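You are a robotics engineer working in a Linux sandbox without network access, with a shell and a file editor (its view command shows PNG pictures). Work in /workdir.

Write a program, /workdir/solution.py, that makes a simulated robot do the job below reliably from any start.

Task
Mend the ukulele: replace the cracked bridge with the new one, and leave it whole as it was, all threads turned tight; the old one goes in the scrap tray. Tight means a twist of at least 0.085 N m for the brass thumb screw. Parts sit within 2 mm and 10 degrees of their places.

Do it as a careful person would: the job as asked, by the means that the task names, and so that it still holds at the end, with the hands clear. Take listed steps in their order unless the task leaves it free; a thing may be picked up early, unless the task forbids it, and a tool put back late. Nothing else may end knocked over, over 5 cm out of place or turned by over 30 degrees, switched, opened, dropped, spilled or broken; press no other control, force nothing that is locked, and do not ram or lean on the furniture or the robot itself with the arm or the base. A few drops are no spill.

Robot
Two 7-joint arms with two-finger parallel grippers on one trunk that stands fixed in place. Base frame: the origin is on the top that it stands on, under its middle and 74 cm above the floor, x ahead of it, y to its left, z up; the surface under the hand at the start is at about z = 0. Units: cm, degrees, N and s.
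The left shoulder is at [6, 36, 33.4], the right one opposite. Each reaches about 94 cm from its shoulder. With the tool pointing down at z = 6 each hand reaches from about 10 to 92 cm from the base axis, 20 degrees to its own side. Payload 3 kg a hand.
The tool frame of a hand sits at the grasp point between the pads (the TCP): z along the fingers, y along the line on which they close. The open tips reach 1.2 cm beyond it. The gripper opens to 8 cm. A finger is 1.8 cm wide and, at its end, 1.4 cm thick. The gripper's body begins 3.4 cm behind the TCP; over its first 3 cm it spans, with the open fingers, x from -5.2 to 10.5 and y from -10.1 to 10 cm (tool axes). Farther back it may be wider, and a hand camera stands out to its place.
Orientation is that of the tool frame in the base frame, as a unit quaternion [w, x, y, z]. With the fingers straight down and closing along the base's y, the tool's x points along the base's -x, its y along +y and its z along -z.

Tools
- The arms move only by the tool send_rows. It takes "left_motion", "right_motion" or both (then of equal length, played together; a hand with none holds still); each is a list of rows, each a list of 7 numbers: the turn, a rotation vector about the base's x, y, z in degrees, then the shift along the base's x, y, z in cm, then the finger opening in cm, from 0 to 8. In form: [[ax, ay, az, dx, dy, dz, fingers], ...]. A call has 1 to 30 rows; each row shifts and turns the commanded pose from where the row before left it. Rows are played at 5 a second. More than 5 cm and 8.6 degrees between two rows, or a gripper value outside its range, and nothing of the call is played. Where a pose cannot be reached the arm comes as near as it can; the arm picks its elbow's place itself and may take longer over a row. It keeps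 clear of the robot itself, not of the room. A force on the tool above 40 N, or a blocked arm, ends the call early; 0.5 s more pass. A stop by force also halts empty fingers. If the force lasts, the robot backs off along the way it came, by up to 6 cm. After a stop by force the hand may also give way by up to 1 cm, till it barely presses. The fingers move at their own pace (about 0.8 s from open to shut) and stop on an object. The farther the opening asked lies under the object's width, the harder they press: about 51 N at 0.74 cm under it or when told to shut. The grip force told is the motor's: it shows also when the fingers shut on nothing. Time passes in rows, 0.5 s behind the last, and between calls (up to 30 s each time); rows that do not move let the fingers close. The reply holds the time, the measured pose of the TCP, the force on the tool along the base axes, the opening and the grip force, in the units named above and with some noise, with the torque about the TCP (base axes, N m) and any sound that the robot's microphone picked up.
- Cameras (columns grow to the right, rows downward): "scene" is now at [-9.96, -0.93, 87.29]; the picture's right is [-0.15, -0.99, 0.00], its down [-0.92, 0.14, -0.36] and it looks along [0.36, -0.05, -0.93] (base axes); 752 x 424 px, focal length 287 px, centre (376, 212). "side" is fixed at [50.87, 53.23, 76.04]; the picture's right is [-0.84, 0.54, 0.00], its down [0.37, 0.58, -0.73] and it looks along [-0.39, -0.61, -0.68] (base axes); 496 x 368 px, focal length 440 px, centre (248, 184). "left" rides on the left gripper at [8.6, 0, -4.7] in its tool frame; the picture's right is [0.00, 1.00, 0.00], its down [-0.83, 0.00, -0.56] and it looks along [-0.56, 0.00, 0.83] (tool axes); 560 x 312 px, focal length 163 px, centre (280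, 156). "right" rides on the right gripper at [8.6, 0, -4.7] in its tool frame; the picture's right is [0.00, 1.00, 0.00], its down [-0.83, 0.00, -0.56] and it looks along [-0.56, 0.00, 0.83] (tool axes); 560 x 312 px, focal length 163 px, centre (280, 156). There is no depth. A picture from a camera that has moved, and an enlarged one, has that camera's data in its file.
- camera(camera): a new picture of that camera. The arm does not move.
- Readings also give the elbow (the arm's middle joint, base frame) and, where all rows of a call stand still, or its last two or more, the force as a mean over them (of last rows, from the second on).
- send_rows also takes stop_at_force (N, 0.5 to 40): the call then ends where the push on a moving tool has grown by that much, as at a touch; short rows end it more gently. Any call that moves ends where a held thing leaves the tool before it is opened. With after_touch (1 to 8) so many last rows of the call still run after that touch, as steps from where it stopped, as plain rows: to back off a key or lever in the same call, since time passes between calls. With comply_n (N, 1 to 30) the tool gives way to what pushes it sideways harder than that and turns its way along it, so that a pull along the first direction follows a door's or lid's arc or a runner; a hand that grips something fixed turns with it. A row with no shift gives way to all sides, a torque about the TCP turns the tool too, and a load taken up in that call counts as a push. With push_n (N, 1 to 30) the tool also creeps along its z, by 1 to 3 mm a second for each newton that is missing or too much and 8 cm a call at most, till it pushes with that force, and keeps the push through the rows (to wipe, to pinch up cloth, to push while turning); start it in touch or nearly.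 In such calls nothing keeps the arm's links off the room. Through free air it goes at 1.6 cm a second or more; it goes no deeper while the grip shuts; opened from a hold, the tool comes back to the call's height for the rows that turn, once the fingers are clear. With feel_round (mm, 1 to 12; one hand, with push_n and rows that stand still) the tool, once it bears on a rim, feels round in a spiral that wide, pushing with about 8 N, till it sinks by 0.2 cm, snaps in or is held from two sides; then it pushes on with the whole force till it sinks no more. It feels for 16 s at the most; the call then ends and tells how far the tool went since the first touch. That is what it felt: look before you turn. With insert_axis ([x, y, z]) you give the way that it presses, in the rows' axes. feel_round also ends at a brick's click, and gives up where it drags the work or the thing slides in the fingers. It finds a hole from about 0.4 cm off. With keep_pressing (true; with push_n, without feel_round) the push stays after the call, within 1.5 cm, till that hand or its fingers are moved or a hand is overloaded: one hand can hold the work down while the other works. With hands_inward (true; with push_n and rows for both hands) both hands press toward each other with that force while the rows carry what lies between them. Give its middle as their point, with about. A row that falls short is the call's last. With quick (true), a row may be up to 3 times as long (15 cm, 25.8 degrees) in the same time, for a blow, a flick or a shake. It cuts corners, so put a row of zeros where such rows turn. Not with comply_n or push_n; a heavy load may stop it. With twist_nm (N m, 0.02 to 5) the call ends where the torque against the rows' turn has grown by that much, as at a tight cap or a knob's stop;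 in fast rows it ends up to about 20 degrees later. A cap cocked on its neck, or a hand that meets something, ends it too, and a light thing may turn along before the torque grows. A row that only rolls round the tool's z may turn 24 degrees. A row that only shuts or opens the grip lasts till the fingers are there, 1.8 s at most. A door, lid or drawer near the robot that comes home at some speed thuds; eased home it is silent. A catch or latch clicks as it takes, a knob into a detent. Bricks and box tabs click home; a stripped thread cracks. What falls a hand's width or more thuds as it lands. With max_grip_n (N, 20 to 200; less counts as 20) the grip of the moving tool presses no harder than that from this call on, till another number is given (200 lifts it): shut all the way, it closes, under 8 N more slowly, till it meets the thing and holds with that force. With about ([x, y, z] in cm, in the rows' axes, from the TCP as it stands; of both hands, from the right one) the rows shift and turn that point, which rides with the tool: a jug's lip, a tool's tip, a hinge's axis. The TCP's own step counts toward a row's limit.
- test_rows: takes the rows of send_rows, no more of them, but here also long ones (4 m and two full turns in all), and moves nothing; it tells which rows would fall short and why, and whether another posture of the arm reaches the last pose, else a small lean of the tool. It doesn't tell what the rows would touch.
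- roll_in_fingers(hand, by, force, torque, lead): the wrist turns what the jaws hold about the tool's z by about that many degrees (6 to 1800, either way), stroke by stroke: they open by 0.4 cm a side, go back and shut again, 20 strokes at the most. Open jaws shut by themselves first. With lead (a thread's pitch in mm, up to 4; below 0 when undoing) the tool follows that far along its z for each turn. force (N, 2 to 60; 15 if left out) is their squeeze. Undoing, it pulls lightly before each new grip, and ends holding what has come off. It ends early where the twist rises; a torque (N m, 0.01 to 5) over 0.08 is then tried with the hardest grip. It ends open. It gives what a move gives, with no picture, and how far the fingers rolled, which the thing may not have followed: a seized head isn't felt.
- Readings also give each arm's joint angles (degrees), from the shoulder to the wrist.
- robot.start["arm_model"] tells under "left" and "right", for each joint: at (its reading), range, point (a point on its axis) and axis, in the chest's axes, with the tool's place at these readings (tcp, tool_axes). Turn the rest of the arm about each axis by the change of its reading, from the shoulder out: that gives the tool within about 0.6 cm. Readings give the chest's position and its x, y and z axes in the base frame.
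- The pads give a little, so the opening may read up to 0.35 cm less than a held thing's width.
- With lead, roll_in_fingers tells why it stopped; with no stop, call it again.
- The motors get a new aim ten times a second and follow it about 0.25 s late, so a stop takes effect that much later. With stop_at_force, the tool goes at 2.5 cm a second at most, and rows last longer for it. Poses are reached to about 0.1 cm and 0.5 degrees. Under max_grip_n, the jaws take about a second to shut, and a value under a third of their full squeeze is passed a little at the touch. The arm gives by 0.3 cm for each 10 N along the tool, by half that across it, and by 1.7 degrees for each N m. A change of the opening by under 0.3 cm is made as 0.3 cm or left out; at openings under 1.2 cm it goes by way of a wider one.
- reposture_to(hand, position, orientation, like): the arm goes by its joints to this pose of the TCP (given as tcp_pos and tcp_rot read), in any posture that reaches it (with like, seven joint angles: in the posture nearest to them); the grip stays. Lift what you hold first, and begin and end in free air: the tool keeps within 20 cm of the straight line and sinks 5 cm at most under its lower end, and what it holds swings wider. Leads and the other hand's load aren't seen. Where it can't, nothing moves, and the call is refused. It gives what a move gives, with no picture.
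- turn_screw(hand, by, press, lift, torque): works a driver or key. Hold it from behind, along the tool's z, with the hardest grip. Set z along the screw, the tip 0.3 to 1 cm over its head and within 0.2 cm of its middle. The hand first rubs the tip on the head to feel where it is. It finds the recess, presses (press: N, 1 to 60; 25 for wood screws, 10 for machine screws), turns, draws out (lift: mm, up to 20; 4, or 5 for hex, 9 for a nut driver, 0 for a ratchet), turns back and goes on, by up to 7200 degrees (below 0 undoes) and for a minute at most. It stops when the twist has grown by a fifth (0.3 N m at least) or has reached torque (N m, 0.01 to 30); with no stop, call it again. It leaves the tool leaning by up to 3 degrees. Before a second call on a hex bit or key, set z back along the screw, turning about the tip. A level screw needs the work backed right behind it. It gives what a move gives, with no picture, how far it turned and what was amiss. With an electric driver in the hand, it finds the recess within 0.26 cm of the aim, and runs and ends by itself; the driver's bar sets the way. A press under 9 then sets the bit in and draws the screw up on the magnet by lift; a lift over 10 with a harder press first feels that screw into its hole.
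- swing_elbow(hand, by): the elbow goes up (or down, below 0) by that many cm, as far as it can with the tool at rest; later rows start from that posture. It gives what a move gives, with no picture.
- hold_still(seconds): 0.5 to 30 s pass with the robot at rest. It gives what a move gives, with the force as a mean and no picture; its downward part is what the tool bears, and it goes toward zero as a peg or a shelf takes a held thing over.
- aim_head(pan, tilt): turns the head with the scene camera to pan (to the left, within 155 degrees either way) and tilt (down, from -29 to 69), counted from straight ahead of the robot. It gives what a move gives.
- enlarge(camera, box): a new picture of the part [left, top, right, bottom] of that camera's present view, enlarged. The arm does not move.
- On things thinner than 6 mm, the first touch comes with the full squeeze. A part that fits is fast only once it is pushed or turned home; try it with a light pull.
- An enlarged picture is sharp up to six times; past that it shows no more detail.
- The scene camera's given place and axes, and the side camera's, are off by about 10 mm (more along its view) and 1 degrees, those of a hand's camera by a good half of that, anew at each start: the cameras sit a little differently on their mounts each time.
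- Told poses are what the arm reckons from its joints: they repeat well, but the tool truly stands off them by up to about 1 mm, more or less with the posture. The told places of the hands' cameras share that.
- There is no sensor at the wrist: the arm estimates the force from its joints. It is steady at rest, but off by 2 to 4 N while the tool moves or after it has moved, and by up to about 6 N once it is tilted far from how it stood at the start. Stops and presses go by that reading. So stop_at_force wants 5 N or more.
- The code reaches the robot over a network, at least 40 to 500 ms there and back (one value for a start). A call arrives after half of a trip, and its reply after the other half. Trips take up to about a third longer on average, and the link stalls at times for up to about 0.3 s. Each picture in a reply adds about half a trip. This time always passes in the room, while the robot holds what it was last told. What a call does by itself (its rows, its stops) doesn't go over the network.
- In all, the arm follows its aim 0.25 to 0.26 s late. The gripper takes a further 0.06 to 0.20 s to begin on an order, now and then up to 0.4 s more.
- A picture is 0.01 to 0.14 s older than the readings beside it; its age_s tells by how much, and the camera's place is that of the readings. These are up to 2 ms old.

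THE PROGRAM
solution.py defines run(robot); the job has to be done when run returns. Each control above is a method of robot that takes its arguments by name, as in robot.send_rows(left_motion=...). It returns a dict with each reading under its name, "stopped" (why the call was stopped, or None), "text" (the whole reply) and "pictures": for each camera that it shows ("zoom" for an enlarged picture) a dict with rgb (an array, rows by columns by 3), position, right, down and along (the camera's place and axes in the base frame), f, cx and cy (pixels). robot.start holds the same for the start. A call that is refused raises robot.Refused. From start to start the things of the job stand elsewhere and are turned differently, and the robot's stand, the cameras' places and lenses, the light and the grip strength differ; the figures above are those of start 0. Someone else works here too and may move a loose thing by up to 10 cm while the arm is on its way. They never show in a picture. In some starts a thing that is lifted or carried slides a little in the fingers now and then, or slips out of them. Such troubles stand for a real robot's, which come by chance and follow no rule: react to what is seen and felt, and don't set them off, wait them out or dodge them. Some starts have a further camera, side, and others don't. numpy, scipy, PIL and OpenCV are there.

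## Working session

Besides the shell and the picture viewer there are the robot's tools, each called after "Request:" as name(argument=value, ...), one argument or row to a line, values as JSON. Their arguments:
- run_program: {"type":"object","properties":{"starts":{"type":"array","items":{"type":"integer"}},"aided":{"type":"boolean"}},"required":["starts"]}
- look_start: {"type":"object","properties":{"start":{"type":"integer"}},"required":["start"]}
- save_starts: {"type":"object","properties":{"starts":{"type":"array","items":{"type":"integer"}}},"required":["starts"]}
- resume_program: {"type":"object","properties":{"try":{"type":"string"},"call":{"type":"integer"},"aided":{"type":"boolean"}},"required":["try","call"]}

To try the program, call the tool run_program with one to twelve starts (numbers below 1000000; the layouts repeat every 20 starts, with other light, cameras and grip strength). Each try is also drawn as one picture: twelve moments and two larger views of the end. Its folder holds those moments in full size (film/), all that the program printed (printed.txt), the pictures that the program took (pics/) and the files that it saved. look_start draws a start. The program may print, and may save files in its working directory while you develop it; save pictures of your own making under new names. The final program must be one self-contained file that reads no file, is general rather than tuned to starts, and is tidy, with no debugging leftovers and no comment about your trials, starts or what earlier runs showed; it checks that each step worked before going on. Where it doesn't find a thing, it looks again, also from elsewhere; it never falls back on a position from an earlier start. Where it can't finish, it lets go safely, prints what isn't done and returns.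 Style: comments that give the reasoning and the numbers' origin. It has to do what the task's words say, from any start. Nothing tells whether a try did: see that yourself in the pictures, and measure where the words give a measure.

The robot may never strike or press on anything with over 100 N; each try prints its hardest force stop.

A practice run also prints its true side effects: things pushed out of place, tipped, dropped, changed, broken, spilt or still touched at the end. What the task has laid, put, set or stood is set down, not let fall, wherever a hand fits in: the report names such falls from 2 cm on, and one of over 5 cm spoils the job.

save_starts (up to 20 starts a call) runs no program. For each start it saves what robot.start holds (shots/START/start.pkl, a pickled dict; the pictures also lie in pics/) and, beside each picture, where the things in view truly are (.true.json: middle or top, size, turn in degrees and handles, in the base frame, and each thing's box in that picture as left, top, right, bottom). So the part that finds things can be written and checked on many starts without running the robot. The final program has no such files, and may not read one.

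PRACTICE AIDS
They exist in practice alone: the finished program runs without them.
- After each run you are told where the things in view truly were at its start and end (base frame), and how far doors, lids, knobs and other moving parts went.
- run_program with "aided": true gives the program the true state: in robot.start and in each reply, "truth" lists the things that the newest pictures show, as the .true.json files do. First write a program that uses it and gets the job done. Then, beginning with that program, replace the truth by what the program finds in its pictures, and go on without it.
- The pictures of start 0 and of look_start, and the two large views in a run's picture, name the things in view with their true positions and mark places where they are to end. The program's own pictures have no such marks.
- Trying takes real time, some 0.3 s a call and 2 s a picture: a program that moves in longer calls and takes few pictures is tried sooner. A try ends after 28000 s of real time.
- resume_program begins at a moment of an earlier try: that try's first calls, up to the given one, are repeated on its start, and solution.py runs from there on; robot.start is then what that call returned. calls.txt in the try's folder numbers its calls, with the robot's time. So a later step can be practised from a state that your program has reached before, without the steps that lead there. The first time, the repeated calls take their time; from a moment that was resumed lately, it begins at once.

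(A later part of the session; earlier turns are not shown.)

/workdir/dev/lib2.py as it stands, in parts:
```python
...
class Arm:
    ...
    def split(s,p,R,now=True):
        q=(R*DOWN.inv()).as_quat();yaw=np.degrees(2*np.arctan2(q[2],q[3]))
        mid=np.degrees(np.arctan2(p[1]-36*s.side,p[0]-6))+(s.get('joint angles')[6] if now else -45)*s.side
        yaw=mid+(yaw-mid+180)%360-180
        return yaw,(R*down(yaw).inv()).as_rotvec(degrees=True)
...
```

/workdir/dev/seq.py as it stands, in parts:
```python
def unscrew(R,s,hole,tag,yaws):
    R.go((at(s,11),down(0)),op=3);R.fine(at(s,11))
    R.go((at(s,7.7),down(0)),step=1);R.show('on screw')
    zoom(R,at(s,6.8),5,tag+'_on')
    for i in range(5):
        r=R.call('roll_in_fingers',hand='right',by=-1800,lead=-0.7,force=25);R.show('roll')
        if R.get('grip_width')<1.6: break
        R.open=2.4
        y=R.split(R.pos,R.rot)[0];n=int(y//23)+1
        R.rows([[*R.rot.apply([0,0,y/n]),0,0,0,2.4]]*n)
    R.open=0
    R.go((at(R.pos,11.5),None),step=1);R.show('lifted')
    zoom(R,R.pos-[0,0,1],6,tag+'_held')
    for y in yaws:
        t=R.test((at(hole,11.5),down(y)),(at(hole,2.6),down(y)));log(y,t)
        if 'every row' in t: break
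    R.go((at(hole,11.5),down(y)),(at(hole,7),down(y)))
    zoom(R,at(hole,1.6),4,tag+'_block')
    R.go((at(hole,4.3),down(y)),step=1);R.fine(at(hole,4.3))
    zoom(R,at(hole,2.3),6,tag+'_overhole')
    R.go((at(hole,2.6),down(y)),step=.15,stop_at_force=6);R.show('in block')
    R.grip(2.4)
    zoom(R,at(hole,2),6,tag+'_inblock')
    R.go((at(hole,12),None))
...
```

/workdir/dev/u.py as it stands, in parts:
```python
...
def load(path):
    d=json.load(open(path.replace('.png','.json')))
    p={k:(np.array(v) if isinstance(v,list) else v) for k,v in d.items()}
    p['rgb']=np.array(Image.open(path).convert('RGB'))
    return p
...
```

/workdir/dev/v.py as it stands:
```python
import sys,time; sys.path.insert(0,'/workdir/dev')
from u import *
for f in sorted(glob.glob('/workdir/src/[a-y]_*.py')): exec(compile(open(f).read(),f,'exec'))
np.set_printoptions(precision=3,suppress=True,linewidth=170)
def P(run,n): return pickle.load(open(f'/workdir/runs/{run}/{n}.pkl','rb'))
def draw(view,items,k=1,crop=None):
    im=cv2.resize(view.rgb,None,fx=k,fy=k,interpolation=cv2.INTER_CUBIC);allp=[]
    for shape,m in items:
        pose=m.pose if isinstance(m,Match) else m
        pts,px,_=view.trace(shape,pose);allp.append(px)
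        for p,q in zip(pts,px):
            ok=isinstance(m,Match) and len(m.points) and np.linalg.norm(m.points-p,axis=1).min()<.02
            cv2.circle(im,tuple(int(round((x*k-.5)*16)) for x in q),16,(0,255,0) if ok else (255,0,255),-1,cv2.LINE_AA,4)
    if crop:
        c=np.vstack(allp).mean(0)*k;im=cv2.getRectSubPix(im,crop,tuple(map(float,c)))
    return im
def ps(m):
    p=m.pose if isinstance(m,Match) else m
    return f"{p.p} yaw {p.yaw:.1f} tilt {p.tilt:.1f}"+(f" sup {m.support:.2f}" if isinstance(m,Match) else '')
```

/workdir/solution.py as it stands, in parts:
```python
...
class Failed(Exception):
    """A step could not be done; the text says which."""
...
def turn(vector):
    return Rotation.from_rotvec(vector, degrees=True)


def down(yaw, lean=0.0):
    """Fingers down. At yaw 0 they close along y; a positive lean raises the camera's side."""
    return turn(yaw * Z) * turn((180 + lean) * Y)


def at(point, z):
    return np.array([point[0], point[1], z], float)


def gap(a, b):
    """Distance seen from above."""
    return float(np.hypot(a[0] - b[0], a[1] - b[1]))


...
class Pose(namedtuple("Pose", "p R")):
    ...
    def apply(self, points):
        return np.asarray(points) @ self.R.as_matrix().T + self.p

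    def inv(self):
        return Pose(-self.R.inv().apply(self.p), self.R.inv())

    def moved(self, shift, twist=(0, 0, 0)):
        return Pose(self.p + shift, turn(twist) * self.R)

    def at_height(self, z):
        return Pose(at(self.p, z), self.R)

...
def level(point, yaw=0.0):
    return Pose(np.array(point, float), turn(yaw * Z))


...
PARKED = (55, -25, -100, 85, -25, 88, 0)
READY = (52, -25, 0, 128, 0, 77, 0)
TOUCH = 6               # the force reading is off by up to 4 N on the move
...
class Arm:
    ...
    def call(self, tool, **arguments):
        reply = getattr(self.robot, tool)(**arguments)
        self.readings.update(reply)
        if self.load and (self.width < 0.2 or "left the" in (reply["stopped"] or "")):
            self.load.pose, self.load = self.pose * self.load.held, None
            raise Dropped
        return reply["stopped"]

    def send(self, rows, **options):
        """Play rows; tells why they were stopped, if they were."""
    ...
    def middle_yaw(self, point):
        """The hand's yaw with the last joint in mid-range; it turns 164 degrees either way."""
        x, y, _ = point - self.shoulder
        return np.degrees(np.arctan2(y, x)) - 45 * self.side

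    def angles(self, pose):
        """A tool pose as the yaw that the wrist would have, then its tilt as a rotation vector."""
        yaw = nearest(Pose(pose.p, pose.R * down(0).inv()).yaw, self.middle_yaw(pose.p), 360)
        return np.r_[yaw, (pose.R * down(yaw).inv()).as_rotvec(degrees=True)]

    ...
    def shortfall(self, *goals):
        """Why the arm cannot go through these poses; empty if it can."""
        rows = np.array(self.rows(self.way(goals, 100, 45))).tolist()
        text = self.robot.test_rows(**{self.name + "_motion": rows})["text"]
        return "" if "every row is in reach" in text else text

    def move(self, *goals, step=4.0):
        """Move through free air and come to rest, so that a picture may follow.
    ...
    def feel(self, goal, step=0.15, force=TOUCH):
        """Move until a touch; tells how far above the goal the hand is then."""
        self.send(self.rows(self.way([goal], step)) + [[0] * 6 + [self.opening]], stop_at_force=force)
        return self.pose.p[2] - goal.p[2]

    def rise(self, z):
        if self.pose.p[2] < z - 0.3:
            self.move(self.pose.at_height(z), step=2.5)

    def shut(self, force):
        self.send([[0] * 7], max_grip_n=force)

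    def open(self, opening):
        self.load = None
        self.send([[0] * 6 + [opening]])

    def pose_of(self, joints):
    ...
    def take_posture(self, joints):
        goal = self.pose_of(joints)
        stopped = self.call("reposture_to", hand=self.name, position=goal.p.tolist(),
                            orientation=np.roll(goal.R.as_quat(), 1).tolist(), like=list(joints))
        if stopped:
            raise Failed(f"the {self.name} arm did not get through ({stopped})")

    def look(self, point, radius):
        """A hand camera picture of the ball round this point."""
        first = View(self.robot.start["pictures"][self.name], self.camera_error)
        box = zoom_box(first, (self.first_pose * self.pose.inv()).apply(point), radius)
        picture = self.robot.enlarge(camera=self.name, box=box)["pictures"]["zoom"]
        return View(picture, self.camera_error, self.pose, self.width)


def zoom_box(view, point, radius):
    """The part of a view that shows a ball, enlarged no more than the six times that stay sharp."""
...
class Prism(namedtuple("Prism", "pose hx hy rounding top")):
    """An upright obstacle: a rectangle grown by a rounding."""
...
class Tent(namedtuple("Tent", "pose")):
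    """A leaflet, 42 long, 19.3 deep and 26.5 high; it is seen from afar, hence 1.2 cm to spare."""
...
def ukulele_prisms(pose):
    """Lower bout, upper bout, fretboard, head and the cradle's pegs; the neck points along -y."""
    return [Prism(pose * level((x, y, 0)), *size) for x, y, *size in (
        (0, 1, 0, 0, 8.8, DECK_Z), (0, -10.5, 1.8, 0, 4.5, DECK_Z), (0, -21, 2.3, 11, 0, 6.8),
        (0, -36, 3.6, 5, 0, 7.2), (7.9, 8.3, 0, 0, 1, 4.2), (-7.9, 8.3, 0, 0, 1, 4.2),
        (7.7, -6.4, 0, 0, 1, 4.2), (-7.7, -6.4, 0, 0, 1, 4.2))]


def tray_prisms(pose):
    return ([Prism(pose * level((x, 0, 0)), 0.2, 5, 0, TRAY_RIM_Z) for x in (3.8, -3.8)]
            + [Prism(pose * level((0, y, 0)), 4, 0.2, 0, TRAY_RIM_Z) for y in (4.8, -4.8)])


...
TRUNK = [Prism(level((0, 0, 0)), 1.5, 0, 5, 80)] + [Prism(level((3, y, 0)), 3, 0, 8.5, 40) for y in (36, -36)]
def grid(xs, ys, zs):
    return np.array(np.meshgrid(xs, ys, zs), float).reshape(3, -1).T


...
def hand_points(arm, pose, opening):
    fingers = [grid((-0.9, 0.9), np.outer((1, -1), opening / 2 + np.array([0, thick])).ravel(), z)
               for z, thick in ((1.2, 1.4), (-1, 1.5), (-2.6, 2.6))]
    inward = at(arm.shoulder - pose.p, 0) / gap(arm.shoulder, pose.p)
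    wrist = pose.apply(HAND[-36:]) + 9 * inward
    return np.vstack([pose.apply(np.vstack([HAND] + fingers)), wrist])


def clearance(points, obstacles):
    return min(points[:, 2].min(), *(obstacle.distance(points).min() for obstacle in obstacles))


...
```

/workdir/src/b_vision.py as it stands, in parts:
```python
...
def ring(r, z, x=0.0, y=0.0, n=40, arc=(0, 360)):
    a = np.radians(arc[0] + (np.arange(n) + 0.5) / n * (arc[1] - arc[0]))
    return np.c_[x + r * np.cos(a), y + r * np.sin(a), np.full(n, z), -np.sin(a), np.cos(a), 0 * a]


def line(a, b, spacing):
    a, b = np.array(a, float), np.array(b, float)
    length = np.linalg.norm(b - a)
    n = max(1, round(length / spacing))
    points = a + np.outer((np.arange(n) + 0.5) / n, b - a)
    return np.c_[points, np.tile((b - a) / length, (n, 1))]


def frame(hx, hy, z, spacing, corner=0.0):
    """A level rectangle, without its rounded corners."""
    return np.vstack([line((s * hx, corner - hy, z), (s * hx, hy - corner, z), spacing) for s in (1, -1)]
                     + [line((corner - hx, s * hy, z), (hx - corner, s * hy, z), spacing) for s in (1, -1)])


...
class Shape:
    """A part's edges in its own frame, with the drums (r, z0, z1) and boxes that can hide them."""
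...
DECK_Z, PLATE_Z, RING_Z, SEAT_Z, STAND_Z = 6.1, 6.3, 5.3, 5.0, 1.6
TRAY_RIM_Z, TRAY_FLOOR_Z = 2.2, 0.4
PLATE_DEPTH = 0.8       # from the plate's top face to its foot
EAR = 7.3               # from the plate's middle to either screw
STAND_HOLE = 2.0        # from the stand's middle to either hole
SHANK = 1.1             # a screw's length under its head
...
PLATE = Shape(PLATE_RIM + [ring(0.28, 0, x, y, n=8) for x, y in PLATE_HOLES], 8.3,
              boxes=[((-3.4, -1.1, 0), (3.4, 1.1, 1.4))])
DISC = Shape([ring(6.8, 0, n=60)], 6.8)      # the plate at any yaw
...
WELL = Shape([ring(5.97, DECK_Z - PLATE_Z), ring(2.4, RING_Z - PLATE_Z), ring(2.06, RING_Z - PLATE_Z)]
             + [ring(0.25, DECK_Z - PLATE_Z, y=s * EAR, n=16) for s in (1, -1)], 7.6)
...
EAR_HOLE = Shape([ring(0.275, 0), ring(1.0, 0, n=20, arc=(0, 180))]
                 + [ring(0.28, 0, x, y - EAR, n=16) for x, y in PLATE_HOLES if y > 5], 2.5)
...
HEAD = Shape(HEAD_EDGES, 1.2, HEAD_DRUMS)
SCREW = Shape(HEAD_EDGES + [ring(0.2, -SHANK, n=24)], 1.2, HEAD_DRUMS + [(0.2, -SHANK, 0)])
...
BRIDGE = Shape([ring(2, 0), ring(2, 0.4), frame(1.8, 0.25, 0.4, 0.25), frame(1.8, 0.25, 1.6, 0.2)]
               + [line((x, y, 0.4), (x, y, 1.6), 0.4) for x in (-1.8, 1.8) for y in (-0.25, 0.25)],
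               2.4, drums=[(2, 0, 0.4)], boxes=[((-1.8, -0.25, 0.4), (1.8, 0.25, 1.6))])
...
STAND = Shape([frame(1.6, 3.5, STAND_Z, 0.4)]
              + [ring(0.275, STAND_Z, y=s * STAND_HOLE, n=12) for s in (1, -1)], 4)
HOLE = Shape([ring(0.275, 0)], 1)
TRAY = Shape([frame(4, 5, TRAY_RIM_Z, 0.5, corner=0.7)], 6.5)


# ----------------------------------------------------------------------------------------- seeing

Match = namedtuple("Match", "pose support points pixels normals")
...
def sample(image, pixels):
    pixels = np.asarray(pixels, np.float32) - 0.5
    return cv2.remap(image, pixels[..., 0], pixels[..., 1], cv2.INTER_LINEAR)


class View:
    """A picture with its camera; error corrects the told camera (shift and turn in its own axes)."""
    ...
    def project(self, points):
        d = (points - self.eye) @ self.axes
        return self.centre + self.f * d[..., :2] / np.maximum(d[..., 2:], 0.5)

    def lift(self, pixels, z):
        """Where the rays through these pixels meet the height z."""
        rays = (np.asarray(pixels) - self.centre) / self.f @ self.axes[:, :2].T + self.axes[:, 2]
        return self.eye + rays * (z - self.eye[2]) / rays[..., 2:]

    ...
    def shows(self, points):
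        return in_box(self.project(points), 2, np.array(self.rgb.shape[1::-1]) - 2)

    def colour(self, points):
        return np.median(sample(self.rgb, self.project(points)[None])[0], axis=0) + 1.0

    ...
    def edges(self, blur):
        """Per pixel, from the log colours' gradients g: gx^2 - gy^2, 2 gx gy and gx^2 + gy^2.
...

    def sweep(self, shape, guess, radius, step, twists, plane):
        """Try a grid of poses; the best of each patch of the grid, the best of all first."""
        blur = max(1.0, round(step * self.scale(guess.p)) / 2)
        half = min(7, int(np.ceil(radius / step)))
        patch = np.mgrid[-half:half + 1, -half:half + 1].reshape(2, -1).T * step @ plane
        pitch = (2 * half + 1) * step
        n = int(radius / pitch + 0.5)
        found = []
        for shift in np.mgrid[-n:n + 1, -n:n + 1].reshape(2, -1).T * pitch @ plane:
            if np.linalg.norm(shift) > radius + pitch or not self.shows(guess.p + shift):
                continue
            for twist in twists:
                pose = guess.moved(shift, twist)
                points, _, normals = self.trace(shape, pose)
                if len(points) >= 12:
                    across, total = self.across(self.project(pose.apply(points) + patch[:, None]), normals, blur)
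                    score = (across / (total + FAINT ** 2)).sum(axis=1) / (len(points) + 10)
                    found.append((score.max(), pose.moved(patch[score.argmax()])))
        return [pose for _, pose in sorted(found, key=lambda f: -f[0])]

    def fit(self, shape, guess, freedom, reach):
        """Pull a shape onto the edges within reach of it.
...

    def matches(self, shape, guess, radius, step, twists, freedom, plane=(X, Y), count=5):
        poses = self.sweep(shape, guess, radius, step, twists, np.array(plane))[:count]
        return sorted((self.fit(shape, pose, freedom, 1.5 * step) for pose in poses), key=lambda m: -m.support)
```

View /workdir/pics/t.png

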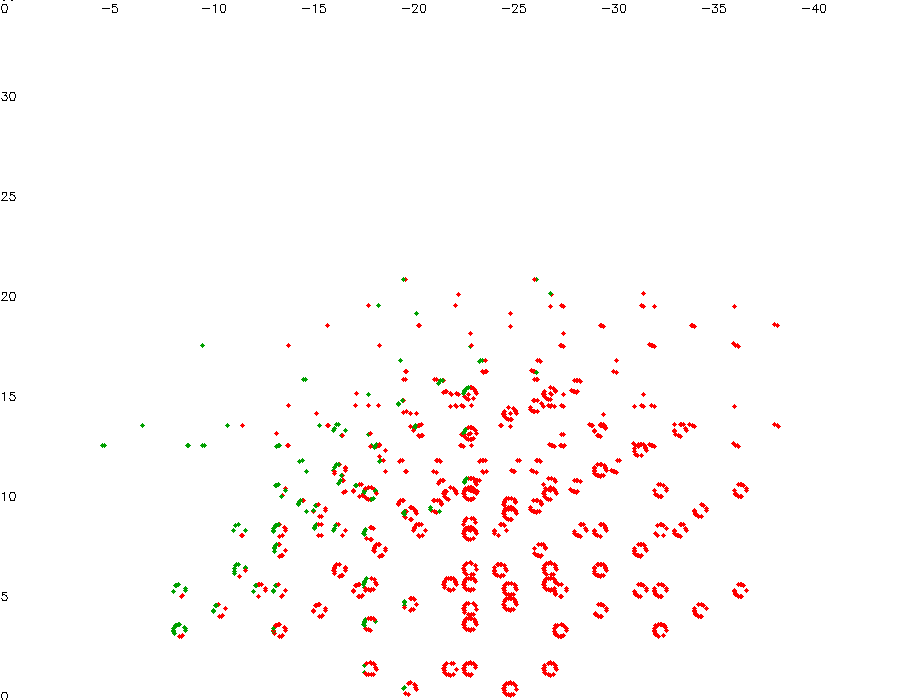

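```bash
cd /workdir/src && python3 - <<'E'
s=open('b_vision.py').read()
s=s.replace('''corner=0.7)], 6.5)
''','''corner=0.7)], 6.5)
# A leaflet stands like a tent: origin in the middle of its front foot, x toward its back.
LEAFLET = Shape([line((0, -21, 0), (0, 21, 0), 1.2)]
                + [line((0, y, 0), (7.3, y, 20), 1.2) for y in (21, -21)], 25)
''')
s=s[:s.index('    def matches(')]+'''    def best(self, shape, guess, radius, step, twists, freedom, plane=(X, Y)):
        """The best match near a guess, or None."""
        poses = self.sweep(shape, guess, radius, step, twists, plane)[:4]
        return max((self.fit(shape, pose, freedom, 1.5 * step) for pose in poses),
                   key=lambda match: match.support, default=None)


def yaws(limit, step):
    return [a * Z for a in np.arange(-limit, limit + step / 2, step)]


'''
s=s.replace("step, twists, plane):","step, twists, plane=(X, Y)):").replace("        half = min(7,","        plane = np.array(plane)\n        half = min(7,")
s=s.replace('''FAINT = ''','''# How far a fit may move a part in x, y, z and about them.
LYING, LEVEL, FREE = (1, 1, 0, 0, 0, 10), (1, 1, 2, 0, 0, 10), (1, 1, 1, 10, 10, 10)
FAINT = ''',1)
open('b_vision.py','w').write(s)
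E
cat > d_bench.py <<'E'
# ------------------------------------------------------------------------------------------ parts

Grip = namedtuple("Grip", "pose opening width")       # the tool in the part's frame

# The fingertips reach 1.2 cm past the TCP; these heights keep them 2 to 3 mm over what is below.
SCREW_GRIP_Z, STRAP_GRIP_Z, SADDLE_GRIP_Z = 1.42, 1.5, 1.85
SCREW_GRIPS = [Grip(Pose(SCREW_GRIP_Z * Z, down(yaw)), 3.0, 1.4) for yaw in (75, 90, 60, 105, 45, 120, 0, -60, -120)]
PLATE_GRIPS = [Grip(Pose((STRAP_GRIP_Z + abs(lean) / 80) * Z, down(yaw, lean)), 4.2, 2.2)
               for lean in (0, 15, -15) for yaw in (0, 180)]
# The saddle is taken by its faces if there is room for the hand, else by its ends.
BRIDGE_GRIPS = [Grip(Pose((SADDLE_GRIP_Z + abs(lean) / 100) * Z, down(yaw + half, lean)), width + 2, width)
                for lean in (0, 20, -12) for yaw, width in ((0, 0.5), (90, 3.6)) for half in (0, 180)]


# Colour tests. They get a colour divided by the bench's, which takes out light and colour cast.
def is_pale_wood(c):
    return c[1] > 1.1 and 0.7 < c[2] / c[0] < 1.25


def is_dark(c):
    return c[1] < 0.7


def is_red(c):
    return c[0] > 1.6 * c[1] and c[2] > c[1]


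def is_white(c):
    return c[2] > 1.4 and c[2] > 1.15 * c[0]


class Part:
    """Something to handle: pose is where it was last seen, held where it sits in the tool frame."""

    def __init__(self, name, shape, colour, patch, grips=(), force=30, foot=0.0):
        self.name, self.shape, self.grips, self.force = name, shape, grips, force
        self.colour, self.patch = colour, patch[:, :3]      # a colour test and where it applies
        self.foot = foot                                    # its origin's height when it lies on the bench
        self.pose = self.held = self.grip = None


CARRY_Z = 11.5          # whatever hangs from the fingers passes 1 cm over the plate's strap
SEEN = 0.5              # least support of a match that counts


class Bench:
    """Knows where things are, finds them again and takes the hands to them."""

    def __init__(self, robot):
        self.robot = robot
        readings = dict(robot.start)
        self.left, self.right = Arm(robot, "left", readings), Arm(robot, "right", readings)
        self.arm = None                 # the one that is out; the other stays parked
        self.head_error = np.zeros(6)
        self.ukulele, self.leaflets = None, []
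        self.plate = Part("cover plate", PLATE, is_white, ring(6.1, 0), PLATE_GRIPS, 40, PLATE_DEPTH)
        self.new = Part("new bridge", BRIDGE, is_pale_wood, ring(1.3, 0.4), BRIDGE_GRIPS)
        self.old = Part("cracked bridge", BRIDGE, is_dark, ring(1.3, 0.4), BRIDGE_GRIPS)
        self.stand = Part("screw stand", STAND, is_pale_wood, ring(1, STAND_Z))
        self.tray = Part("scrap tray", TRAY, is_red, frame(3.4, 4.4, 1.5, 1))
        self.screws = {side: Part("thumb screw", HEAD, None, ring(0.3, 1), SCREW_GRIPS) for side in (1, -1)}

    # ---- head camera

    def overviews(self):
        """Pictures of the bench with both arms away: straight on, then from other head angles."""
        self.use(None)
        for pan, tilt in ((0, 65), (20, 60), (-20, 69)):
            self.robot.aim_head(pan=pan, tilt=tilt)
            self.robot.hold_still(seconds=0.5)
            wide = View(self.robot.camera(camera="scene")["pictures"]["scene"], self.head_error)
            rows, columns = wide.rgb.shape[:2]
            yield wide, self.head_view([columns // 4, rows // 4, 3 * columns // 4, 3 * rows // 4])

    def head_view(self, box):
        return View(self.robot.enlarge(camera="scene", box=box)["pictures"]["zoom"], self.head_error)

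    @staticmethod
    def tint(view, points):
        """The colour at these points over that of the bench, which fills most of the near field."""
        return view.colour(points) / view.colour(grid(np.arange(8, 40, 1.5), np.arange(-24, 30, 1.5), 0))

    def find_ukulele(self):
        """The plate's holes give the ukulele's place and axis, the dark fretboard its direction."""
        for _, view in self.overviews():
            for rim in view.sweep(DISC, level(view.lift(view.centre, PLATE_Z)), 40, 0.3, yaws(0, 1))[:4]:
                match = view.best(PLATE, rim, 0.45, 0.15, yaws(90, 3), LEVEL)
                if match and match.support > SEEN:
                    middle = view.lift(view.project(match.pose.p), PLATE_Z)
                    neck = line((1, -12, 0.4), (1, -30, 0.4), 0.3)[:, :3]
                    self.ukulele = min((level(middle, match.pose.yaw + half) for half in (0, 180)),
                                       key=lambda pose: view.colour(pose.apply(neck))[1])
                    self.plate.pose = self.ukulele
                    return view, match.pose
        raise Failed("the ukulele is not in sight")

    def find_leaflets(self, wide):
        self.leaflets = []
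        for guess in wide.sweep(LEAFLET, level(at(self.ukulele.p + 15 * X, 0)), 60, 0.7, yaws(24, 2))[:60]:
            if any(gap(guess.p, other.p) < 25 for other in self.leaflets):
                continue
            match = wide.fit(LEAFLET, guess, LYING, 1.0)
            pages = [match.pose.apply(line((0.5, y - 4, 1.4), (0.5, y + 4, 1.4), 0.5)[:, :3]) for y in (-16, 0, 16)]
            if match.support > SEEN and all(is_white(self.tint(wide, page)) for page in pages):
                self.leaflets.append(match.pose)

    def spot(self, part, wide, view):
        """Pick likely places by outline and colour, then enlarge each to make sure."""
        tried = []
        start = level(at(self.ukulele.p, part.foot))
        rough, turns = (DISC, yaws(0, 1)) if part is self.plate else (part.shape, yaws(90, 36 / part.shape.radius))
        for guess in view.sweep(rough, start, 40, 0.3, turns)[:400]:
            if (any(gap(guess.p, p) < 1.5 for p in tried)
                    or not part.colour(self.tint(view, guess.apply(part.patch)))):
                continue
            near = self.head_view(zoom_box(wide, guess.p, part.shape.radius + 2))
            match = near.best(part.shape, guess, 1.0, 0.15, yaws(90, 18 / part.shape.radius), LYING)
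            if match and match.support > SEEN:
                return match.pose
            tried.append(guess.p)
            if len(tried) == 4:
                break
        return None

    def survey(self, *parts):
        """Find these parts and the leaflets with the head camera; gives the last overview."""
        missing = list(parts)
        for wide, view in self.overviews():
            self.find_leaflets(wide)
            for part in list(missing):
                pose = self.spot(part, wide, view)
                if pose:
                    part.pose = pose
                    missing.remove(part)
            if not missing:
                return view
        raise Failed(f"the {missing[0].name} is not in sight")

    # ---- hand cameras

    def see(self, shape, guess, radius=0.6, swing=0, freedom=LYING, view=None):
        """Measure a shape within radius and swing degrees of a guess; None if it is not there."""
        view = view or self.arm.look(guess.p, shape.radius + radius)
        step = np.clip(radius / 7, 0.06, 0.2)
        match = view.best(shape, guess, radius, step, yaws(swing, min(10, 80 * step / shape.radius)), freedom)
        return match.pose if match and match.support > SEEN else None

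    def calibrate(self, arm):
        """Find how the camera really sits on the hand: one plate must explain three pictures.

        Both yaw and place differ between them; with the yaw alone, a turn of the camera about the
        tool could not be told from a turn of the plate.
        """
        self.use(arm)
        shots = []
        for aside, z, swing in ((0, 21, 0), (-5, 15, 70), (5, 16, -70)):
            point = at(self.ukulele.p + aside * Y, z)
            self.approach([Pose(point, down(arm.middle_yaw(point) + k * swing)) for k in (1, 0.7, 0.4)], 0)
            view = arm.look(self.ukulele.p, PLATE.radius + (1 if shots else 4))
            match = view.best(PLATE, self.ukulele, 4, 0.2, yaws(4, 2), FREE)
            if not match or match.support < SEEN:
                raise Failed(f"the {arm.name} hand's camera does not see the cover plate")
            self.ukulele = level(at(match.pose.p, PLATE_Z), match.pose.yaw)
            shots.append((view.picture, match))

        def misses(v):
            plate = level(at(v[6:], PLATE_Z), v[8])
            return np.concatenate([((View(picture, v[:6]).project(plate.apply(m.points)) - m.pixels)
                                    * m.normals).sum(axis=1) for picture, m in shots])

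        v = least_squares(misses, np.r_[np.zeros(6), self.ukulele.p[:2], self.ukulele.yaw],
                          loss="soft_l1", f_scale=0.4).x
        arm.camera_error = v[:6]
        self.plate.pose = self.ukulele = level(at(v[6:], PLATE_Z), v[8])

    # ---- getting about

    def use(self, arm):
        """Park the arm that is out and bring out this one (or none)."""
        if self.arm is not arm:
            if self.arm:
                self.withdraw()
                self.arm.take_posture(PARKED)
            self.arm = arm
            if arm:
                arm.take_posture(READY)

    def withdraw(self):
        """Go up to READY, which also undoes the drift of the elbow."""
        ready = self.arm.pose_of(READY)
        self.arm.move(*self.route(ready.at_height(36)) or [self.arm.pose.at_height(36)])
        self.arm.take_posture(READY)

    def obstacles(self, but=None):
        things = ukulele_prisms(self.ukulele) + [Tent(pose) for pose in self.leaflets]
        if self.tray.pose:
            things += tray_prisms(self.tray.pose)
        for part, hx, hy, rounding, top in (
                (self.stand, 1.6, 3.5, 0, STAND_Z), (self.plate, 0, 0, 6.8, 0), (self.plate, 3.4, 1.1, 0, 1.4),
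                (self.new, 0, 0, 2, 1.6), (self.old, 0, 0, 2, 1.6), *((s, 0, 0, 0.7, 1) for s in self.screws.values())):
            if part.pose and part is not but and part is not self.arm.load:
                things.append(Prism(level(part.pose.p, part.pose.yaw), hx, hy, rounding, part.pose.p[2] + top))
        return things

    def route(self, hover, *then):
        """Poses up, across and down to hover that are clear and in reach, as is what comes then.

        Low ways come first, so that nothing has far to fall; a bow leads round the mast.
        """
        arm, things = self.arm, self.obstacles()
        for z, bow in ((CARRY_Z, 0), (CARRY_Z, 7), (20, 0), (20, 7), (36, 0)):
            start, end = (pose.at_height(max(z, pose.p[2])) for pose in (arm.pose, hover))
            yaw, *tilt = (arm.angles(start) + arm.angles(end)) / 2
            way = [start, Pose((start.p + end.p) / 2 + bow * X, turn(tilt) * down(yaw)), end, hover]
            aloft = [pose for pose in arm.way(way, 2.0) if pose.p[2] > CARRY_Z - 0.5]
            if clearance(np.vstack([hand_points(arm, pose, arm.opening) for pose in aloft]), things) < 0:
                continue
            if arm.load and clearance(np.vstack([(pose * arm.load.held).apply(arm.load.shape.edges[:, :3])
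                                                 for pose in aloft]), things + TRUNK) < 0:
                continue
            trouble = arm.shortfall(*way, *then)
            if not trouble:
                return way
            if "no clear posture" in trouble:
                break
        return None

    def approach(self, goals, back, part=None, openings=None, needed=True):
        """Go to back cm short of the first goal that has room and is in reach; tells which it is."""
        arm, things = self.arm, self.obstacles(but=part)
        openings = openings or [arm.opening] * len(goals)
        for fresh in (False, True):
            if fresh:
                self.withdraw()
            roomy = (i for i, goal in enumerate(goals) if self.has_room(goal, openings[i], things))
            for _, i in zip(range(40), roomy):
                way = self.route(goals[i] * level(-back * Z), goals[i])
                if way:
                    arm.opening = openings[i]
                    arm.move(*way)
                    return i
        if needed:
            raise Failed(f"the {arm.name} hand cannot get to {np.round(goals[0].p)}")
        return None

    def has_room(self, goal, opening, things):
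        """The fingers are placed by sight and may come close; the rest of the hand keeps 3.5 mm."""
        points = hand_points(self.arm, goal, opening)
        near = np.linalg.norm(points - goal.p, axis=1) < 4
        return (abs(self.arm.angles(goal)[0] - self.arm.middle_yaw(goal.p)) < 150
                and clearance(points[~near], things) > 0.35 and clearance(points[near], things) > 0.05)

    # ---- picking up and setting down

    def pick(self, part, arms):
        """Grip a loose part. It is measured anew at each stage, as it may have been moved."""
        for _ in range(6):
            grip = self.hover_over(part, arms)
            arm = self.arm
            for back, doubt in ((1.5, 1.5), (0, 0.4)):
                seen = self.see(part.shape, part.pose, doubt, 10) or self.see(part.shape, part.pose, 4, 90)
                there = seen and gap(seen.p, part.pose.p) < doubt and abs((part.pose.inv() * seen).yaw) < 12
                part.pose = seen or part.pose
                goal = part.pose * grip.pose
                if not (there and self.has_room(goal, grip.opening, self.obstacles(but=part))):
                    break
                if arm.feel(goal * level(-back * Z), step=0.45, force=8) > 0.25:
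                    break
            else:
                arm.shut(part.force)
                if -0.3 < arm.width - grip.width < 0.15:
                    part.grip, part.held, arm.load = grip, arm.pose.inv() * part.pose, part
                    return
                arm.open(grip.opening)
            arm.move(arm.pose * level(-3 * Z))
            if not seen:
                self.survey(part)
        raise Failed(f"the {part.name} could not be picked up")

    def hover_over(self, part, arms):
        for arm in arms:
            self.use(arm)
            # Of two grips that are half a turn apart, the one with the wrist nearer mid-range.
            grips = [grip for _, grip in sorted(enumerate(part.grips), key=lambda g: (
                g[0] // 2, abs(arm.angles(part.pose * g[1].pose)[0] - arm.middle_yaw(part.pose.p))))]
            i = self.approach([part.pose * grip.pose for grip in grips], 5, part,
                              [grip.opening for grip in grips], needed=False)
            if i is not None:
                return grips[i]
        raise Failed(f"no hand can get at the {part.name}")

    def measure_load(self, shape, view=None):
        """See how the part sits in the fingers; it may have slid or swung between the pads."""
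        arm, part = self.arm, self.arm.load
        guess = arm.pose * part.held
        view = view or arm.look(guess.p, shape.radius + 0.6)
        x, y, z = arm.pose.R.as_matrix().T
        kept = view.best(shape, guess, 0.2, 0.06, yaws(0, 1), LYING)
        slid = view.best(shape, guess, 1.0, 0.1, [a * y for a in range(-24, 25, 4)], FREE, plane=(x, z))
        # The height known from the grip is better than one picture's sense of depth, while it fits.
        match = slid if slid.support > kept.support + 0.05 else kept
        if match.support > 0.35:
            part.held = arm.pose.inv() * match.pose
        return view

    def set_down(self, place):
        """Lower the load onto a place until it touches; tells how far above the place it stays."""
        arm = self.arm
        goal = place * arm.load.held.inv()
        for force in (TOUCH, TOUCH + 2):        # an early stop may be the reading's noise
            arm.feel(goal.moved(-0.25 * Z), force=force)
            if arm.pose.p[2] < goal.p[2] + 0.12:
                break
        return arm.pose.p[2] - goal.p[2]

    def line_up(self, place, height):
        """Hold the load straight over its place. Coming down in steps works off the joints' slack."""
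        goal = place * self.arm.load.held.inv()
        for extra in (0.36, 0.24, 0.12, 0):
            self.arm.move(goal.moved((height + extra) * Z), step=1.0)
            if extra < 0.3 and gap(self.arm.pose.p, goal.p) < 0.025:
                break

    def let_go(self, back=5.0):
        arm, part = self.arm, self.arm.load
        part.pose = arm.pose * part.held
        arm.open(part.grip.width + 0.8)
        arm.move(arm.pose * level(-back * Z), step=1.5)


E
cat > e_job.py <<'E'
# ---------------------------------------------------------------------------------------- the job

THREAD = 0.52           # a screw stands this far above its seat when it is off its thread
LEAD = 0.08 / 360       # cm per degree
TIGHT = 0.085           # N m
ROLL = 23.9             # a row that only rolls may turn 24 degrees
STROKE_OPENING = 2.0    # frees the 1.4 cm head, and the fingers still pass the fretboard's end
# Where to try next if a part lands on the rim of its seat; the seats have about 0.6 mm of play.
NUDGES = [np.array([x, y, 0]) for x, y in ((0, 0), (0, 0), (0.07, 0), (-0.07, 0), (0, 0.07), (0, -0.07))]


class Job(Bench):
    def steps(self):
        return [("find the ukulele and its parts", self.prepare),
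                ("take out the tail screw", lambda: self.take_out_screw(1)),
                ("take out the neck screw", lambda: self.take_out_screw(-1)),
                ("take off the cover plate", self.take_off_plate),
                ("put the cracked bridge in the scrap tray", self.scrap_old_bridge),
                ("seat the new bridge", self.seat_new_bridge),
                ("put the cover plate on", self.put_on_plate),
                # Both screws are started before either is tight, so that the plate can still settle.
                ("start the neck screw", lambda: self.start_screw(-1)),
                ("start the tail screw", lambda: self.start_screw(1)),
                ("tighten the tail screw", lambda: self.tighten(1)),
                ("tighten the neck screw", lambda: self.tighten(-1))]

    def prepare(self):
        for arm in (self.left, self.right):
            arm.opening = 3.0
            arm.rise(48)        # the hands begin over the leaflets, and reposturing may sink 5 cm
        for arm in (self.left, self.right):
            arm.take_posture(PARKED)
        view, seen = self.find_ukulele()
        self.calibrate(self.left)
        self.head_error = np.r_[(self.ukulele.p - seen.p) @ view.axes, 0, 0, 0]
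        self.survey(self.stand, self.tray, self.new)
        self.calibrate(self.right)

    # ---- screws

    def ear(self, side):
        return self.ukulele * level((0, side * EAR, 0), 90 - 90 * side)

    def screw_tool(self, side, z, swing=0.0):
        """The hand on a screw; at no swing its fingers close across the ukulele."""
        return Pose(at(self.screws[side].pose.p, z), down(self.ukulele.yaw + 90 + swing))

    def screw_height(self, side):
        """Measure a screw in its ear; tells how far its head is above the plate."""
        screw = self.screws[side]
        self.arm.move(self.arm.pose.at_height(10), self.screw_tool(side, 10, -70))
        view = self.arm.look(at(screw.pose.p, PLATE_Z), 3.2)
        ear = self.see(EAR_HOLE, Pose(at(screw.pose.p, PLATE_Z), self.ear(side).R), view=view)
        seen = self.see(HEAD, screw.pose, 0.8, freedom=LEVEL, view=view)
        if not seen:
            raise Failed("a thumb screw is not in its ear")
        screw.pose = level(seen.p)
        return seen.p[2] - PLATE_Z

    def go_to_screw(self, side):
        self.use(self.right)
        self.approach([self.screw_tool(side, 10, -70)], 0, openings=[STROKE_OPENING])

    def spin(self, side, height, degrees, rows=6, force=25):
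        """Turn a screw in strokes of so many rows, anticlockwise if degrees is above 0.

        Long strokes swing the fingers over the fretboard (6.65 high), so they grip higher up.
        """
        arm, roll = self.arm, np.sign(degrees) * ROLL
        stroke = ([[0] * 7] + [[0, 0, roll, 0, 0, 0, 0]] * rows
                  + [[0] * 6 + [STROKE_OPENING]] + [[0, 0, -roll, 0, 0, 0, STROKE_OPENING]] * rows)
        for done in np.arange(0, degrees, 2 * rows * roll):
            z = PLATE_Z + np.clip(height + done * LEAD, 0, THREAD) + SCREW_GRIP_Z
            start = self.screw_tool(side, max(z, 7.98) if rows > 4 else z, -rows * roll / 2)
            if done == 0:
                arm.move(start.moved(1.2 * Z))
                if arm.feel(start, step=0.3, force=8) > 0.3:
                    raise Failed("the fingers do not get down round a thumb screw")
            elif abs(arm.pose.p[2] - start.p[2]) > 0.08:
                arm.move(start)
            if arm.send(2 * stroke, max_grip_n=force):
                raise Failed("the hand met something while turning a thumb screw")

    def take_out_screw(self, side):
        screw = self.screws[side]
        screw.pose = level(self.ear(side).p)
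        self.go_to_screw(side)
        self.screw_height(side)
        self.spin(side, 0, 180, rows=4, force=40)
        height = 0.04
        for _ in range(3):
            self.spin(side, height, (THREAD - height) / LEAD + 360)
            height = self.screw_height(side)
            if height > THREAD - 0.1:
                break
        else:
            raise Failed("a thumb screw does not come undone")
        self.pick(screw, [self.right])
        self.lift_out(1.0)
        holes = sorted((self.stand.pose.apply((0, y, STAND_Z)) for y in (STAND_HOLE, -STAND_HOLE)),
                       key=lambda hole: gap(hole, self.ukulele.p))
        self.insert_screw(HOLE, level(holes[side > 0]), 0, 1.2)
        self.let_go()
        seen = self.see(HEAD, level(at(screw.pose.p, STAND_Z)))
        if not seen:
            raise Failed("a thumb screw does not stand in the stand")
        screw.pose = level(seen.p)

    def lift_out(self, height):
        """Draw the load out of its seat, gently, so that it cannot take the ukulele along."""
        if self.arm.feel(self.arm.pose.moved(height * Z), step=0.25, force=10) < -0.4:
            raise Failed(f"the {self.arm.load.name} does not come out")

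    def insert_screw(self, shape, hole, proud, doubt):
        """Put the held screw into a hole, until its head is proud cm above it."""
        arm, screw = self.arm, self.arm.load
        hovering = hole.p + (SHANK + 0.9 + SCREW_GRIP_Z) * Z
        self.approach([Pose(hovering - 2 * Z, down(yaw)) for yaw in (90, 75, 105, 60, 120, 45)], 2 + doubt)
        for nudge in NUDGES:
            self.measure_load(SCREW)
            hole = self.see(shape, hole, doubt)
            if not hole:
                raise Failed("the hole for a thumb screw is not in sight")
            place = level(hole.p + proud * Z, (arm.pose * screw.held).yaw)
            arm.move((place * screw.held.inv()).moved((SHANK - proud + 0.8) * Z), step=1.0)
            view = self.measure_load(SCREW, arm.look(hole.p + Z, 2.2))
            hole = self.see(shape, hole, 0.3, view=view) or hole
            place = level(hole.p + nudge + proud * Z, (arm.pose * screw.held).yaw)
            self.line_up(place, SHANK - proud + 0.2)
            if self.set_down(place) < 0.15:
                return
            arm.move(arm.pose.at_height(hovering[2]), step=1.0)
            doubt = 0.4
        raise Failed("a thumb screw does not go into its hole")

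    def start_screw(self, side):
        screw = self.screws[side]
        self.pick(screw, [self.right])
        self.lift_out(1.4)
        self.insert_screw(EAR_HOLE, self.ear(side), THREAD, 0.5)
        screw.pose = level((self.arm.pose * screw.held).p)
        self.arm.send([[0, 0, -ROLL, 0, 0, 0, 0]] * 3)
        self.arm.open(STROKE_OPENING)
        self.spin(side, self.screw_height(side), -1400)
        if self.screw_height(side) > THREAD - 0.15:
            raise Failed("a thumb screw does not take its thread")

    def tighten(self, side):
        self.go_to_screw(side)
        height = self.screw_height(side)
        for _ in range(3):
            self.spin(side, height, -max(height, 0.01) / LEAD)
            self.spin(side, 0, -380, rows=4, force=35)
            self.arm.move(self.screw_tool(side, PLATE_Z + SCREW_GRIP_Z, 45))
            said = self.arm.call("roll_in_fingers", hand=self.arm.name, by=90, lead=0.8)
            twist = re.search(r"([\d.]+) N m", said or "")
            height = self.screw_height(side)
            if height < 0.1:
                return
        raise Failed("a thumb screw does not get tight")

    # ---- cover plate

    def resting_places(self, view):
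        """Bare spots of bench that hold the plate, the nearest first."""
        xs, ys = np.arange(-8, 48, 0.25), np.arange(-10, 44, 0.25)
        bench = grid(xs, ys, 0).reshape(len(ys), len(xs), 3)
        bare = (sample(view.edges(1.0), view.project(bench))[..., 2] < (2 * FAINT) ** 2) & view.shows(bench)
        room = 0.25 * cv2.distanceTransform(np.pad(bare, 1).astype(np.uint8), cv2.DIST_L2, 5)[1:-1, 1:-1]
        spots = bench[::6, ::6][room[::6, ::6] > PLATE.radius + 0.3]
        return sorted((spot for spot in spots if gap(spot, self.new.pose.p) > 14),
                      key=lambda spot: gap(spot, self.ukulele.p))

    def take_off_plate(self):
        spots = self.resting_places(self.survey(self.new, self.tray))
        if not spots:
            raise Failed("there is no room to lay the cover plate down")
        plate = self.plate
        self.pick(plate, [self.right])
        self.lift_out(1.2)
        arm, things = self.arm, self.obstacles() + TRUNK
        places = [level(at(spot, PLATE_DEPTH), plate.pose.yaw + yaw - arm.angles(arm.pose)[0])
                  for spot in spots[:30] for yaw in (60, 90, 120)]
        places = [place for place in places if clearance(place.apply(PLATE.edges[:, :3]), things) > 0.7]
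        place = places[self.approach([place * plate.held.inv() for place in places], 2.5)]
        self.measure_load(PLATE)
        self.set_down(place)
        self.let_go()
        plate.pose = self.see(PLATE, place, 1.5, 10)
        if not plate.pose:
            raise Failed("the cover plate does not lie on the bench")

    def measure_well(self, tool):
        """Measure the open ukulele from above, with the hand turned as it will work there."""
        self.approach([tool], 0)
        seen = self.see(WELL, self.ukulele, 0.8, 3) or self.see(WELL, self.ukulele, 4, 10)
        if not seen:
            raise Failed("the ukulele's well is not in sight")
        self.ukulele = seen

    def put_on_plate(self):
        plate = self.plate
        self.pick(plate, [self.right, self.left])
        arm = self.arm
        places = [self.ukulele * level((0, 0, 0), half) for half in (0, 180)]
        places.sort(key=lambda place: abs(arm.angles(place * plate.held.inv())[0] - arm.middle_yaw(place.p)))
        place = places[self.approach([place * plate.held.inv() for place in places], 1.6, self.new)]
        for nudge in NUDGES:
            self.measure_load(PLATE)
            self.line_up(place.moved(nudge), 0.8)
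            if self.set_down(place.moved(nudge)) < 0.15:
                break
            arm.move(arm.pose.moved(Z), step=1.0)
        self.let_go()
        seen = self.see(PLATE, self.ukulele, 0.6, 3, FREE)
        if not seen or seen.tilt > 1.5 or seen.p[2] > PLATE_Z + 0.12:
            raise Failed("the cover plate does not sit in the well")
        plate.pose = self.ukulele = level(at(seen.p, PLATE_Z), seen.yaw)

    # ---- bridges

    def seat(self):
        return self.ukulele.at_height(SEAT_Z)

    def tray_goals(self):
        """Tool poses that stand the held bridge in the tray, the easiest first.

        The tray lies between the ukulele's neck and the other arm's column, so the hand may have
        to lean: its wrist must stay about 19 cm from that column.
        """
        arm, held = self.arm, self.old.held
        column = (self.right if arm is self.left else self.left).shoulder
        middle, goals = arm.middle_yaw(self.tray.pose.p), []
        tilts = [0 * Z] + [tilt * ring(1, 0, n=16)[i, :3] for tilt in (8, 16, 23, 30) for i in range(16)]
        for tilt in tilts:
            for swing in range(-135, 136, 15):
                rotation = turn(tilt) * down(middle + swing)
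                slant = np.sin(np.radians(Pose(held.p, rotation * held.R).tilt))
                for spot in self.tray.pose.apply(grid((-0.9, 0, 0.9), (-1.8, 0, 1.8), TRAY_FLOOR_Z + 2 * slant)):
                    goal = Pose(spot - rotation.apply(held.p), rotation)
                    cramped = max(0, 19 - gap(goal.apply(-25 * Z), column))
                    goals.append((np.linalg.norm(tilt) + 5 * cramped + abs(swing) / 6 + gap(spot, self.tray.pose.p), goal))
        return [goal for _, goal in sorted(goals, key=lambda g: g[0])]

    def scrap_old_bridge(self):
        old = self.old
        self.use(self.left)
        self.measure_well(Pose(at(self.ukulele.p, 14), down(self.ukulele.yaw + 180)))
        old.pose = self.seat()
        self.pick(old, [self.left])
        self.lift_out(0.8)
        arm = self.arm
        for _ in range(4):
            goals = self.tray_goals()
            goal = goals[self.approach(goals, 10)]
            seen = self.see(TRAY, self.tray.pose, 1.5, 6) or self.see(TRAY, self.tray.pose, 12, 90)
            if not seen:
                raise Failed("the scrap tray is not in sight")
            before, self.tray.pose = self.tray.pose, seen
            if gap(before.p, seen.p) < 0.25:
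                break
        arm.feel(goal * level(-1.2 * Z), step=0.5, force=9)
        left = arm.feel(goal.moved(-0.4 * Z))
        if left > 1.4:
            raise Failed("the hand does not get down into the scrap tray")
        self.let_go(10)
        old.pose = self.see(BRIDGE, level(at(old.pose.p, TRAY_FLOOR_Z), old.pose.yaw), 2, 30) or old.pose

    def seat_new_bridge(self):
        new = self.new
        self.survey(new)
        self.pick(new, [self.right, self.left])
        arm = self.arm
        halves = sorted((0, 180), key=lambda half: abs(
            arm.angles(self.seat() * level((0, 0, 0), half) * new.held.inv())[0] - arm.middle_yaw(self.ukulele.p)))
        half = level((0, 0, 0), halves[0])
        self.measure_well((self.seat() * half * new.held.inv()).moved(7 * Z))
        place = self.seat() * half
        for nudge in NUDGES:
            arm.move((place * new.held.inv()).moved(1.2 * Z), step=1.5)
            self.measure_load(BRIDGE)
            self.line_up(place.moved(nudge), 0.5)
            if self.set_down(place.moved(nudge)) < 0.12:
                break
        self.let_go(7)
        view = arm.look(self.ukulele.p, WELL.radius + 0.6)
        self.ukulele = self.see(WELL, self.ukulele, 0.6, 2, view=view) or self.ukulele
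        new.pose = self.see(BRIDGE, self.seat(), 0.6, 10, FREE)
        if not new.pose or new.pose.tilt > 2.5 or np.linalg.norm(new.pose.p - self.seat().p) > 0.15:
            raise Failed("the new bridge does not sit in its ring")


def run(robot):
    job = Job(robot)
    steps = job.steps()
    for number, (_, step) in enumerate(steps):
        try:
            step()
        except (Failed, Dropped, robot.Refused) as trouble:
            print(f"Stopped: {trouble!r}. Not done:", "; ".join(name for name, _ in steps[number:]))
            return
    job.use(None)
E
cat > ../dev/hooks.py <<'E'


# ======== development hooks (never in the final file)
import pickle as _pk, time as _time
np.set_printoptions(precision=2,suppress=True,linewidth=250)
_S=dict(n=0,truth=[],t=0,calls=0)
def _log(*a): print(f"{_S['t']:.0f}#{_S['calls']}",*a,file=open('log.txt','a'))
def _ps(p): return f"{p.p} y{p.yaw:.1f} t{p.tilt:.1f}"
def _name(shape): return [k for k,v in globals().items() if v is shape][0]
class _Robot:
    def __init__(s,r): s._r=r;s.start=r.start;s.Refused=r.Refused
    def __getattr__(s,k):
        def f(**a):
            r=getattr(s._r,k)(**a);_S['calls']+=1;_S['t']=r.get('time',_S['t'])
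            if r.get('pictures'): _S['truth']=r.get('truth') or []
            ex=[l for l in r['text'].split('\n') if 'sound' in l.lower() or 'stopped' in l or 'rolled' in l or 'strokes' in l]
            if k=='test_rows' and 'every row' not in r['text']: _log('   short:',r['text'][22:150])
            elif ex:
                h='left' if 'left_motion' in a or a.get('hand')=='left' else 'right'
                _log('  !',k,[e[:110] for e in ex],r.get(h+'_tcp_pos'),r.get(h+'_contact_force'),r.get(h+'_grip_width'))
            return r
        return f
_best=View.best
def _best2(v,shape,guess,radius,step,twists,freedom,*a,**k):
    m=_best(v,shape,guess,radius,step,twists,freedom,*a,**k);_S['n']+=1;tag=f"m{_S['n']:03d}_{_name(shape)}"
    key={'PLATE':'cover','BRIDGE':'bridge','HEAD':'thumb','SCREW':'thumb','TRAY':'tray'}.get(_name(shape),'???')
    T=[(t['centre'],t.get('yaw'),t.get('tilt')) for t in _S['truth'] if key in t['name'] and 'centre' in t and gap(t['centre'],guess.p)<3]
    _log('   ',tag,'r',radius,'free' if freedom[3] else 'lev' if freedom[2] else 'ly',m and f"{_ps(m.pose)} s{m.support:.2f}",*T)
    if not hasattr(v,'_file'):
        v._file=tag;cv2.imwrite(tag+'.png',v.rgb[...,::-1])
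    _pk.dump(dict(file=v._file,picture={k:x for k,x in v.picture.items() if k!='rgb'},eye=v.eye,axes=v.axes,tool=v.tool and (v.tool.p,v.tool.R.as_quat()),opening=v.opening,shape=_name(shape),guess=(guess.p,guess.R.as_quat()),args=(radius,step,twists,freedom,*a),kw=k,pose=m and (m.pose.p,m.pose.R.as_quat()),support=m and m.support,truth=_S['truth']),open(tag+'.pkl','wb'))
    return m
View.best=_best2
def _wrap(cls,name,fmt=None):
    f=getattr(cls,name)
    def g(s,*a,**k):
        if fmt is None: _log('==',name,*[getattr(x,'name',x) for x in a if isinstance(x,(int,Part,Arm))],f'cpu{_time.process_time():.0f}')
        r=f(s,*a,**k)
        if fmt: _log('  ',name,fmt(s,a,r))
        return r
    setattr(cls,name,g)
for _n in 'prepare survey take_out_screw take_off_plate scrap_old_bridge seat_new_bridge put_on_plate start_screw tighten pick'.split(): _wrap(Job,_n)
_wrap(Job,'calibrate',lambda s,a,r:(a[0].camera_error,_ps(s.ukulele)))
_wrap(Job,'find_leaflets',lambda s,a,r:([_ps(p*level((9.65,0,0))) for p in s.leaflets],[(t['centre'][:2],t['yaw']) for t in _S['truth'] if 'leaflet' in t['name']]))
_wrap(Job,'approach',lambda s,a,r:(r,s.arm.name,s.arm.pose.p,s.arm.angles(s.arm.pose).round(0),np.round(s.arm.readings[s.arm.name+'_joint angles']).astype(int).tolist()))
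_wrap(Job,'set_down',lambda s,a,r:(round(r,2),_ps(s.arm.pose*s.arm.load.held)))
_wrap(Job,'line_up',lambda s,a,r:((s.arm.pose*s.arm.load.held).p-a[0].p))
_wrap(Job,'measure_load',lambda s,a,r:(s.arm.load.held.p,(s.arm.load.held.R*s.arm.load.grip.pose.R).as_rotvec(degrees=True)))
_wrap(Job,'screw_height',lambda s,a,r:round(r,3))
_wrap(Job,'resting_places',lambda s,a,r:(len(r),r[:3]))
_wrap(Arm,'shut',lambda s,a,r:(s.pose.p,s.width,s.readings[s.name+'_gripper_force']))
_ov=Job.overviews
def _ov2(s):
    for w,v in _ov(s):
        _S['n']+=1;_pk.dump(dict(wide=w.picture,view=v.picture,error=s.head_error,truth=_S['truth']),open(f"o{_S['n']:03d}.pkl",'wb'));yield w,v
Job.overviews=_ov2
_run=run
def run(robot): _run(_Robot(robot))
E
cat > ../dev/build.sh <<'E'
#!/bin/bash
# build.sh [final]: concatenates src/ into solution.py (with the logging hooks unless "final")
cd /workdir; cat src/[a-y]_*.py > solution.py
[ "$1" = final ] || cat dev/hooks.py $1 >> solution.py
python3 -c "import solution"; rm -rf __pycache__; wc -l solution.py; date
E
chmod +x ../dev/build.sh; ../dev/build.sh
```

```text
1213 solution.py
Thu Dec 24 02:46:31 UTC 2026
```

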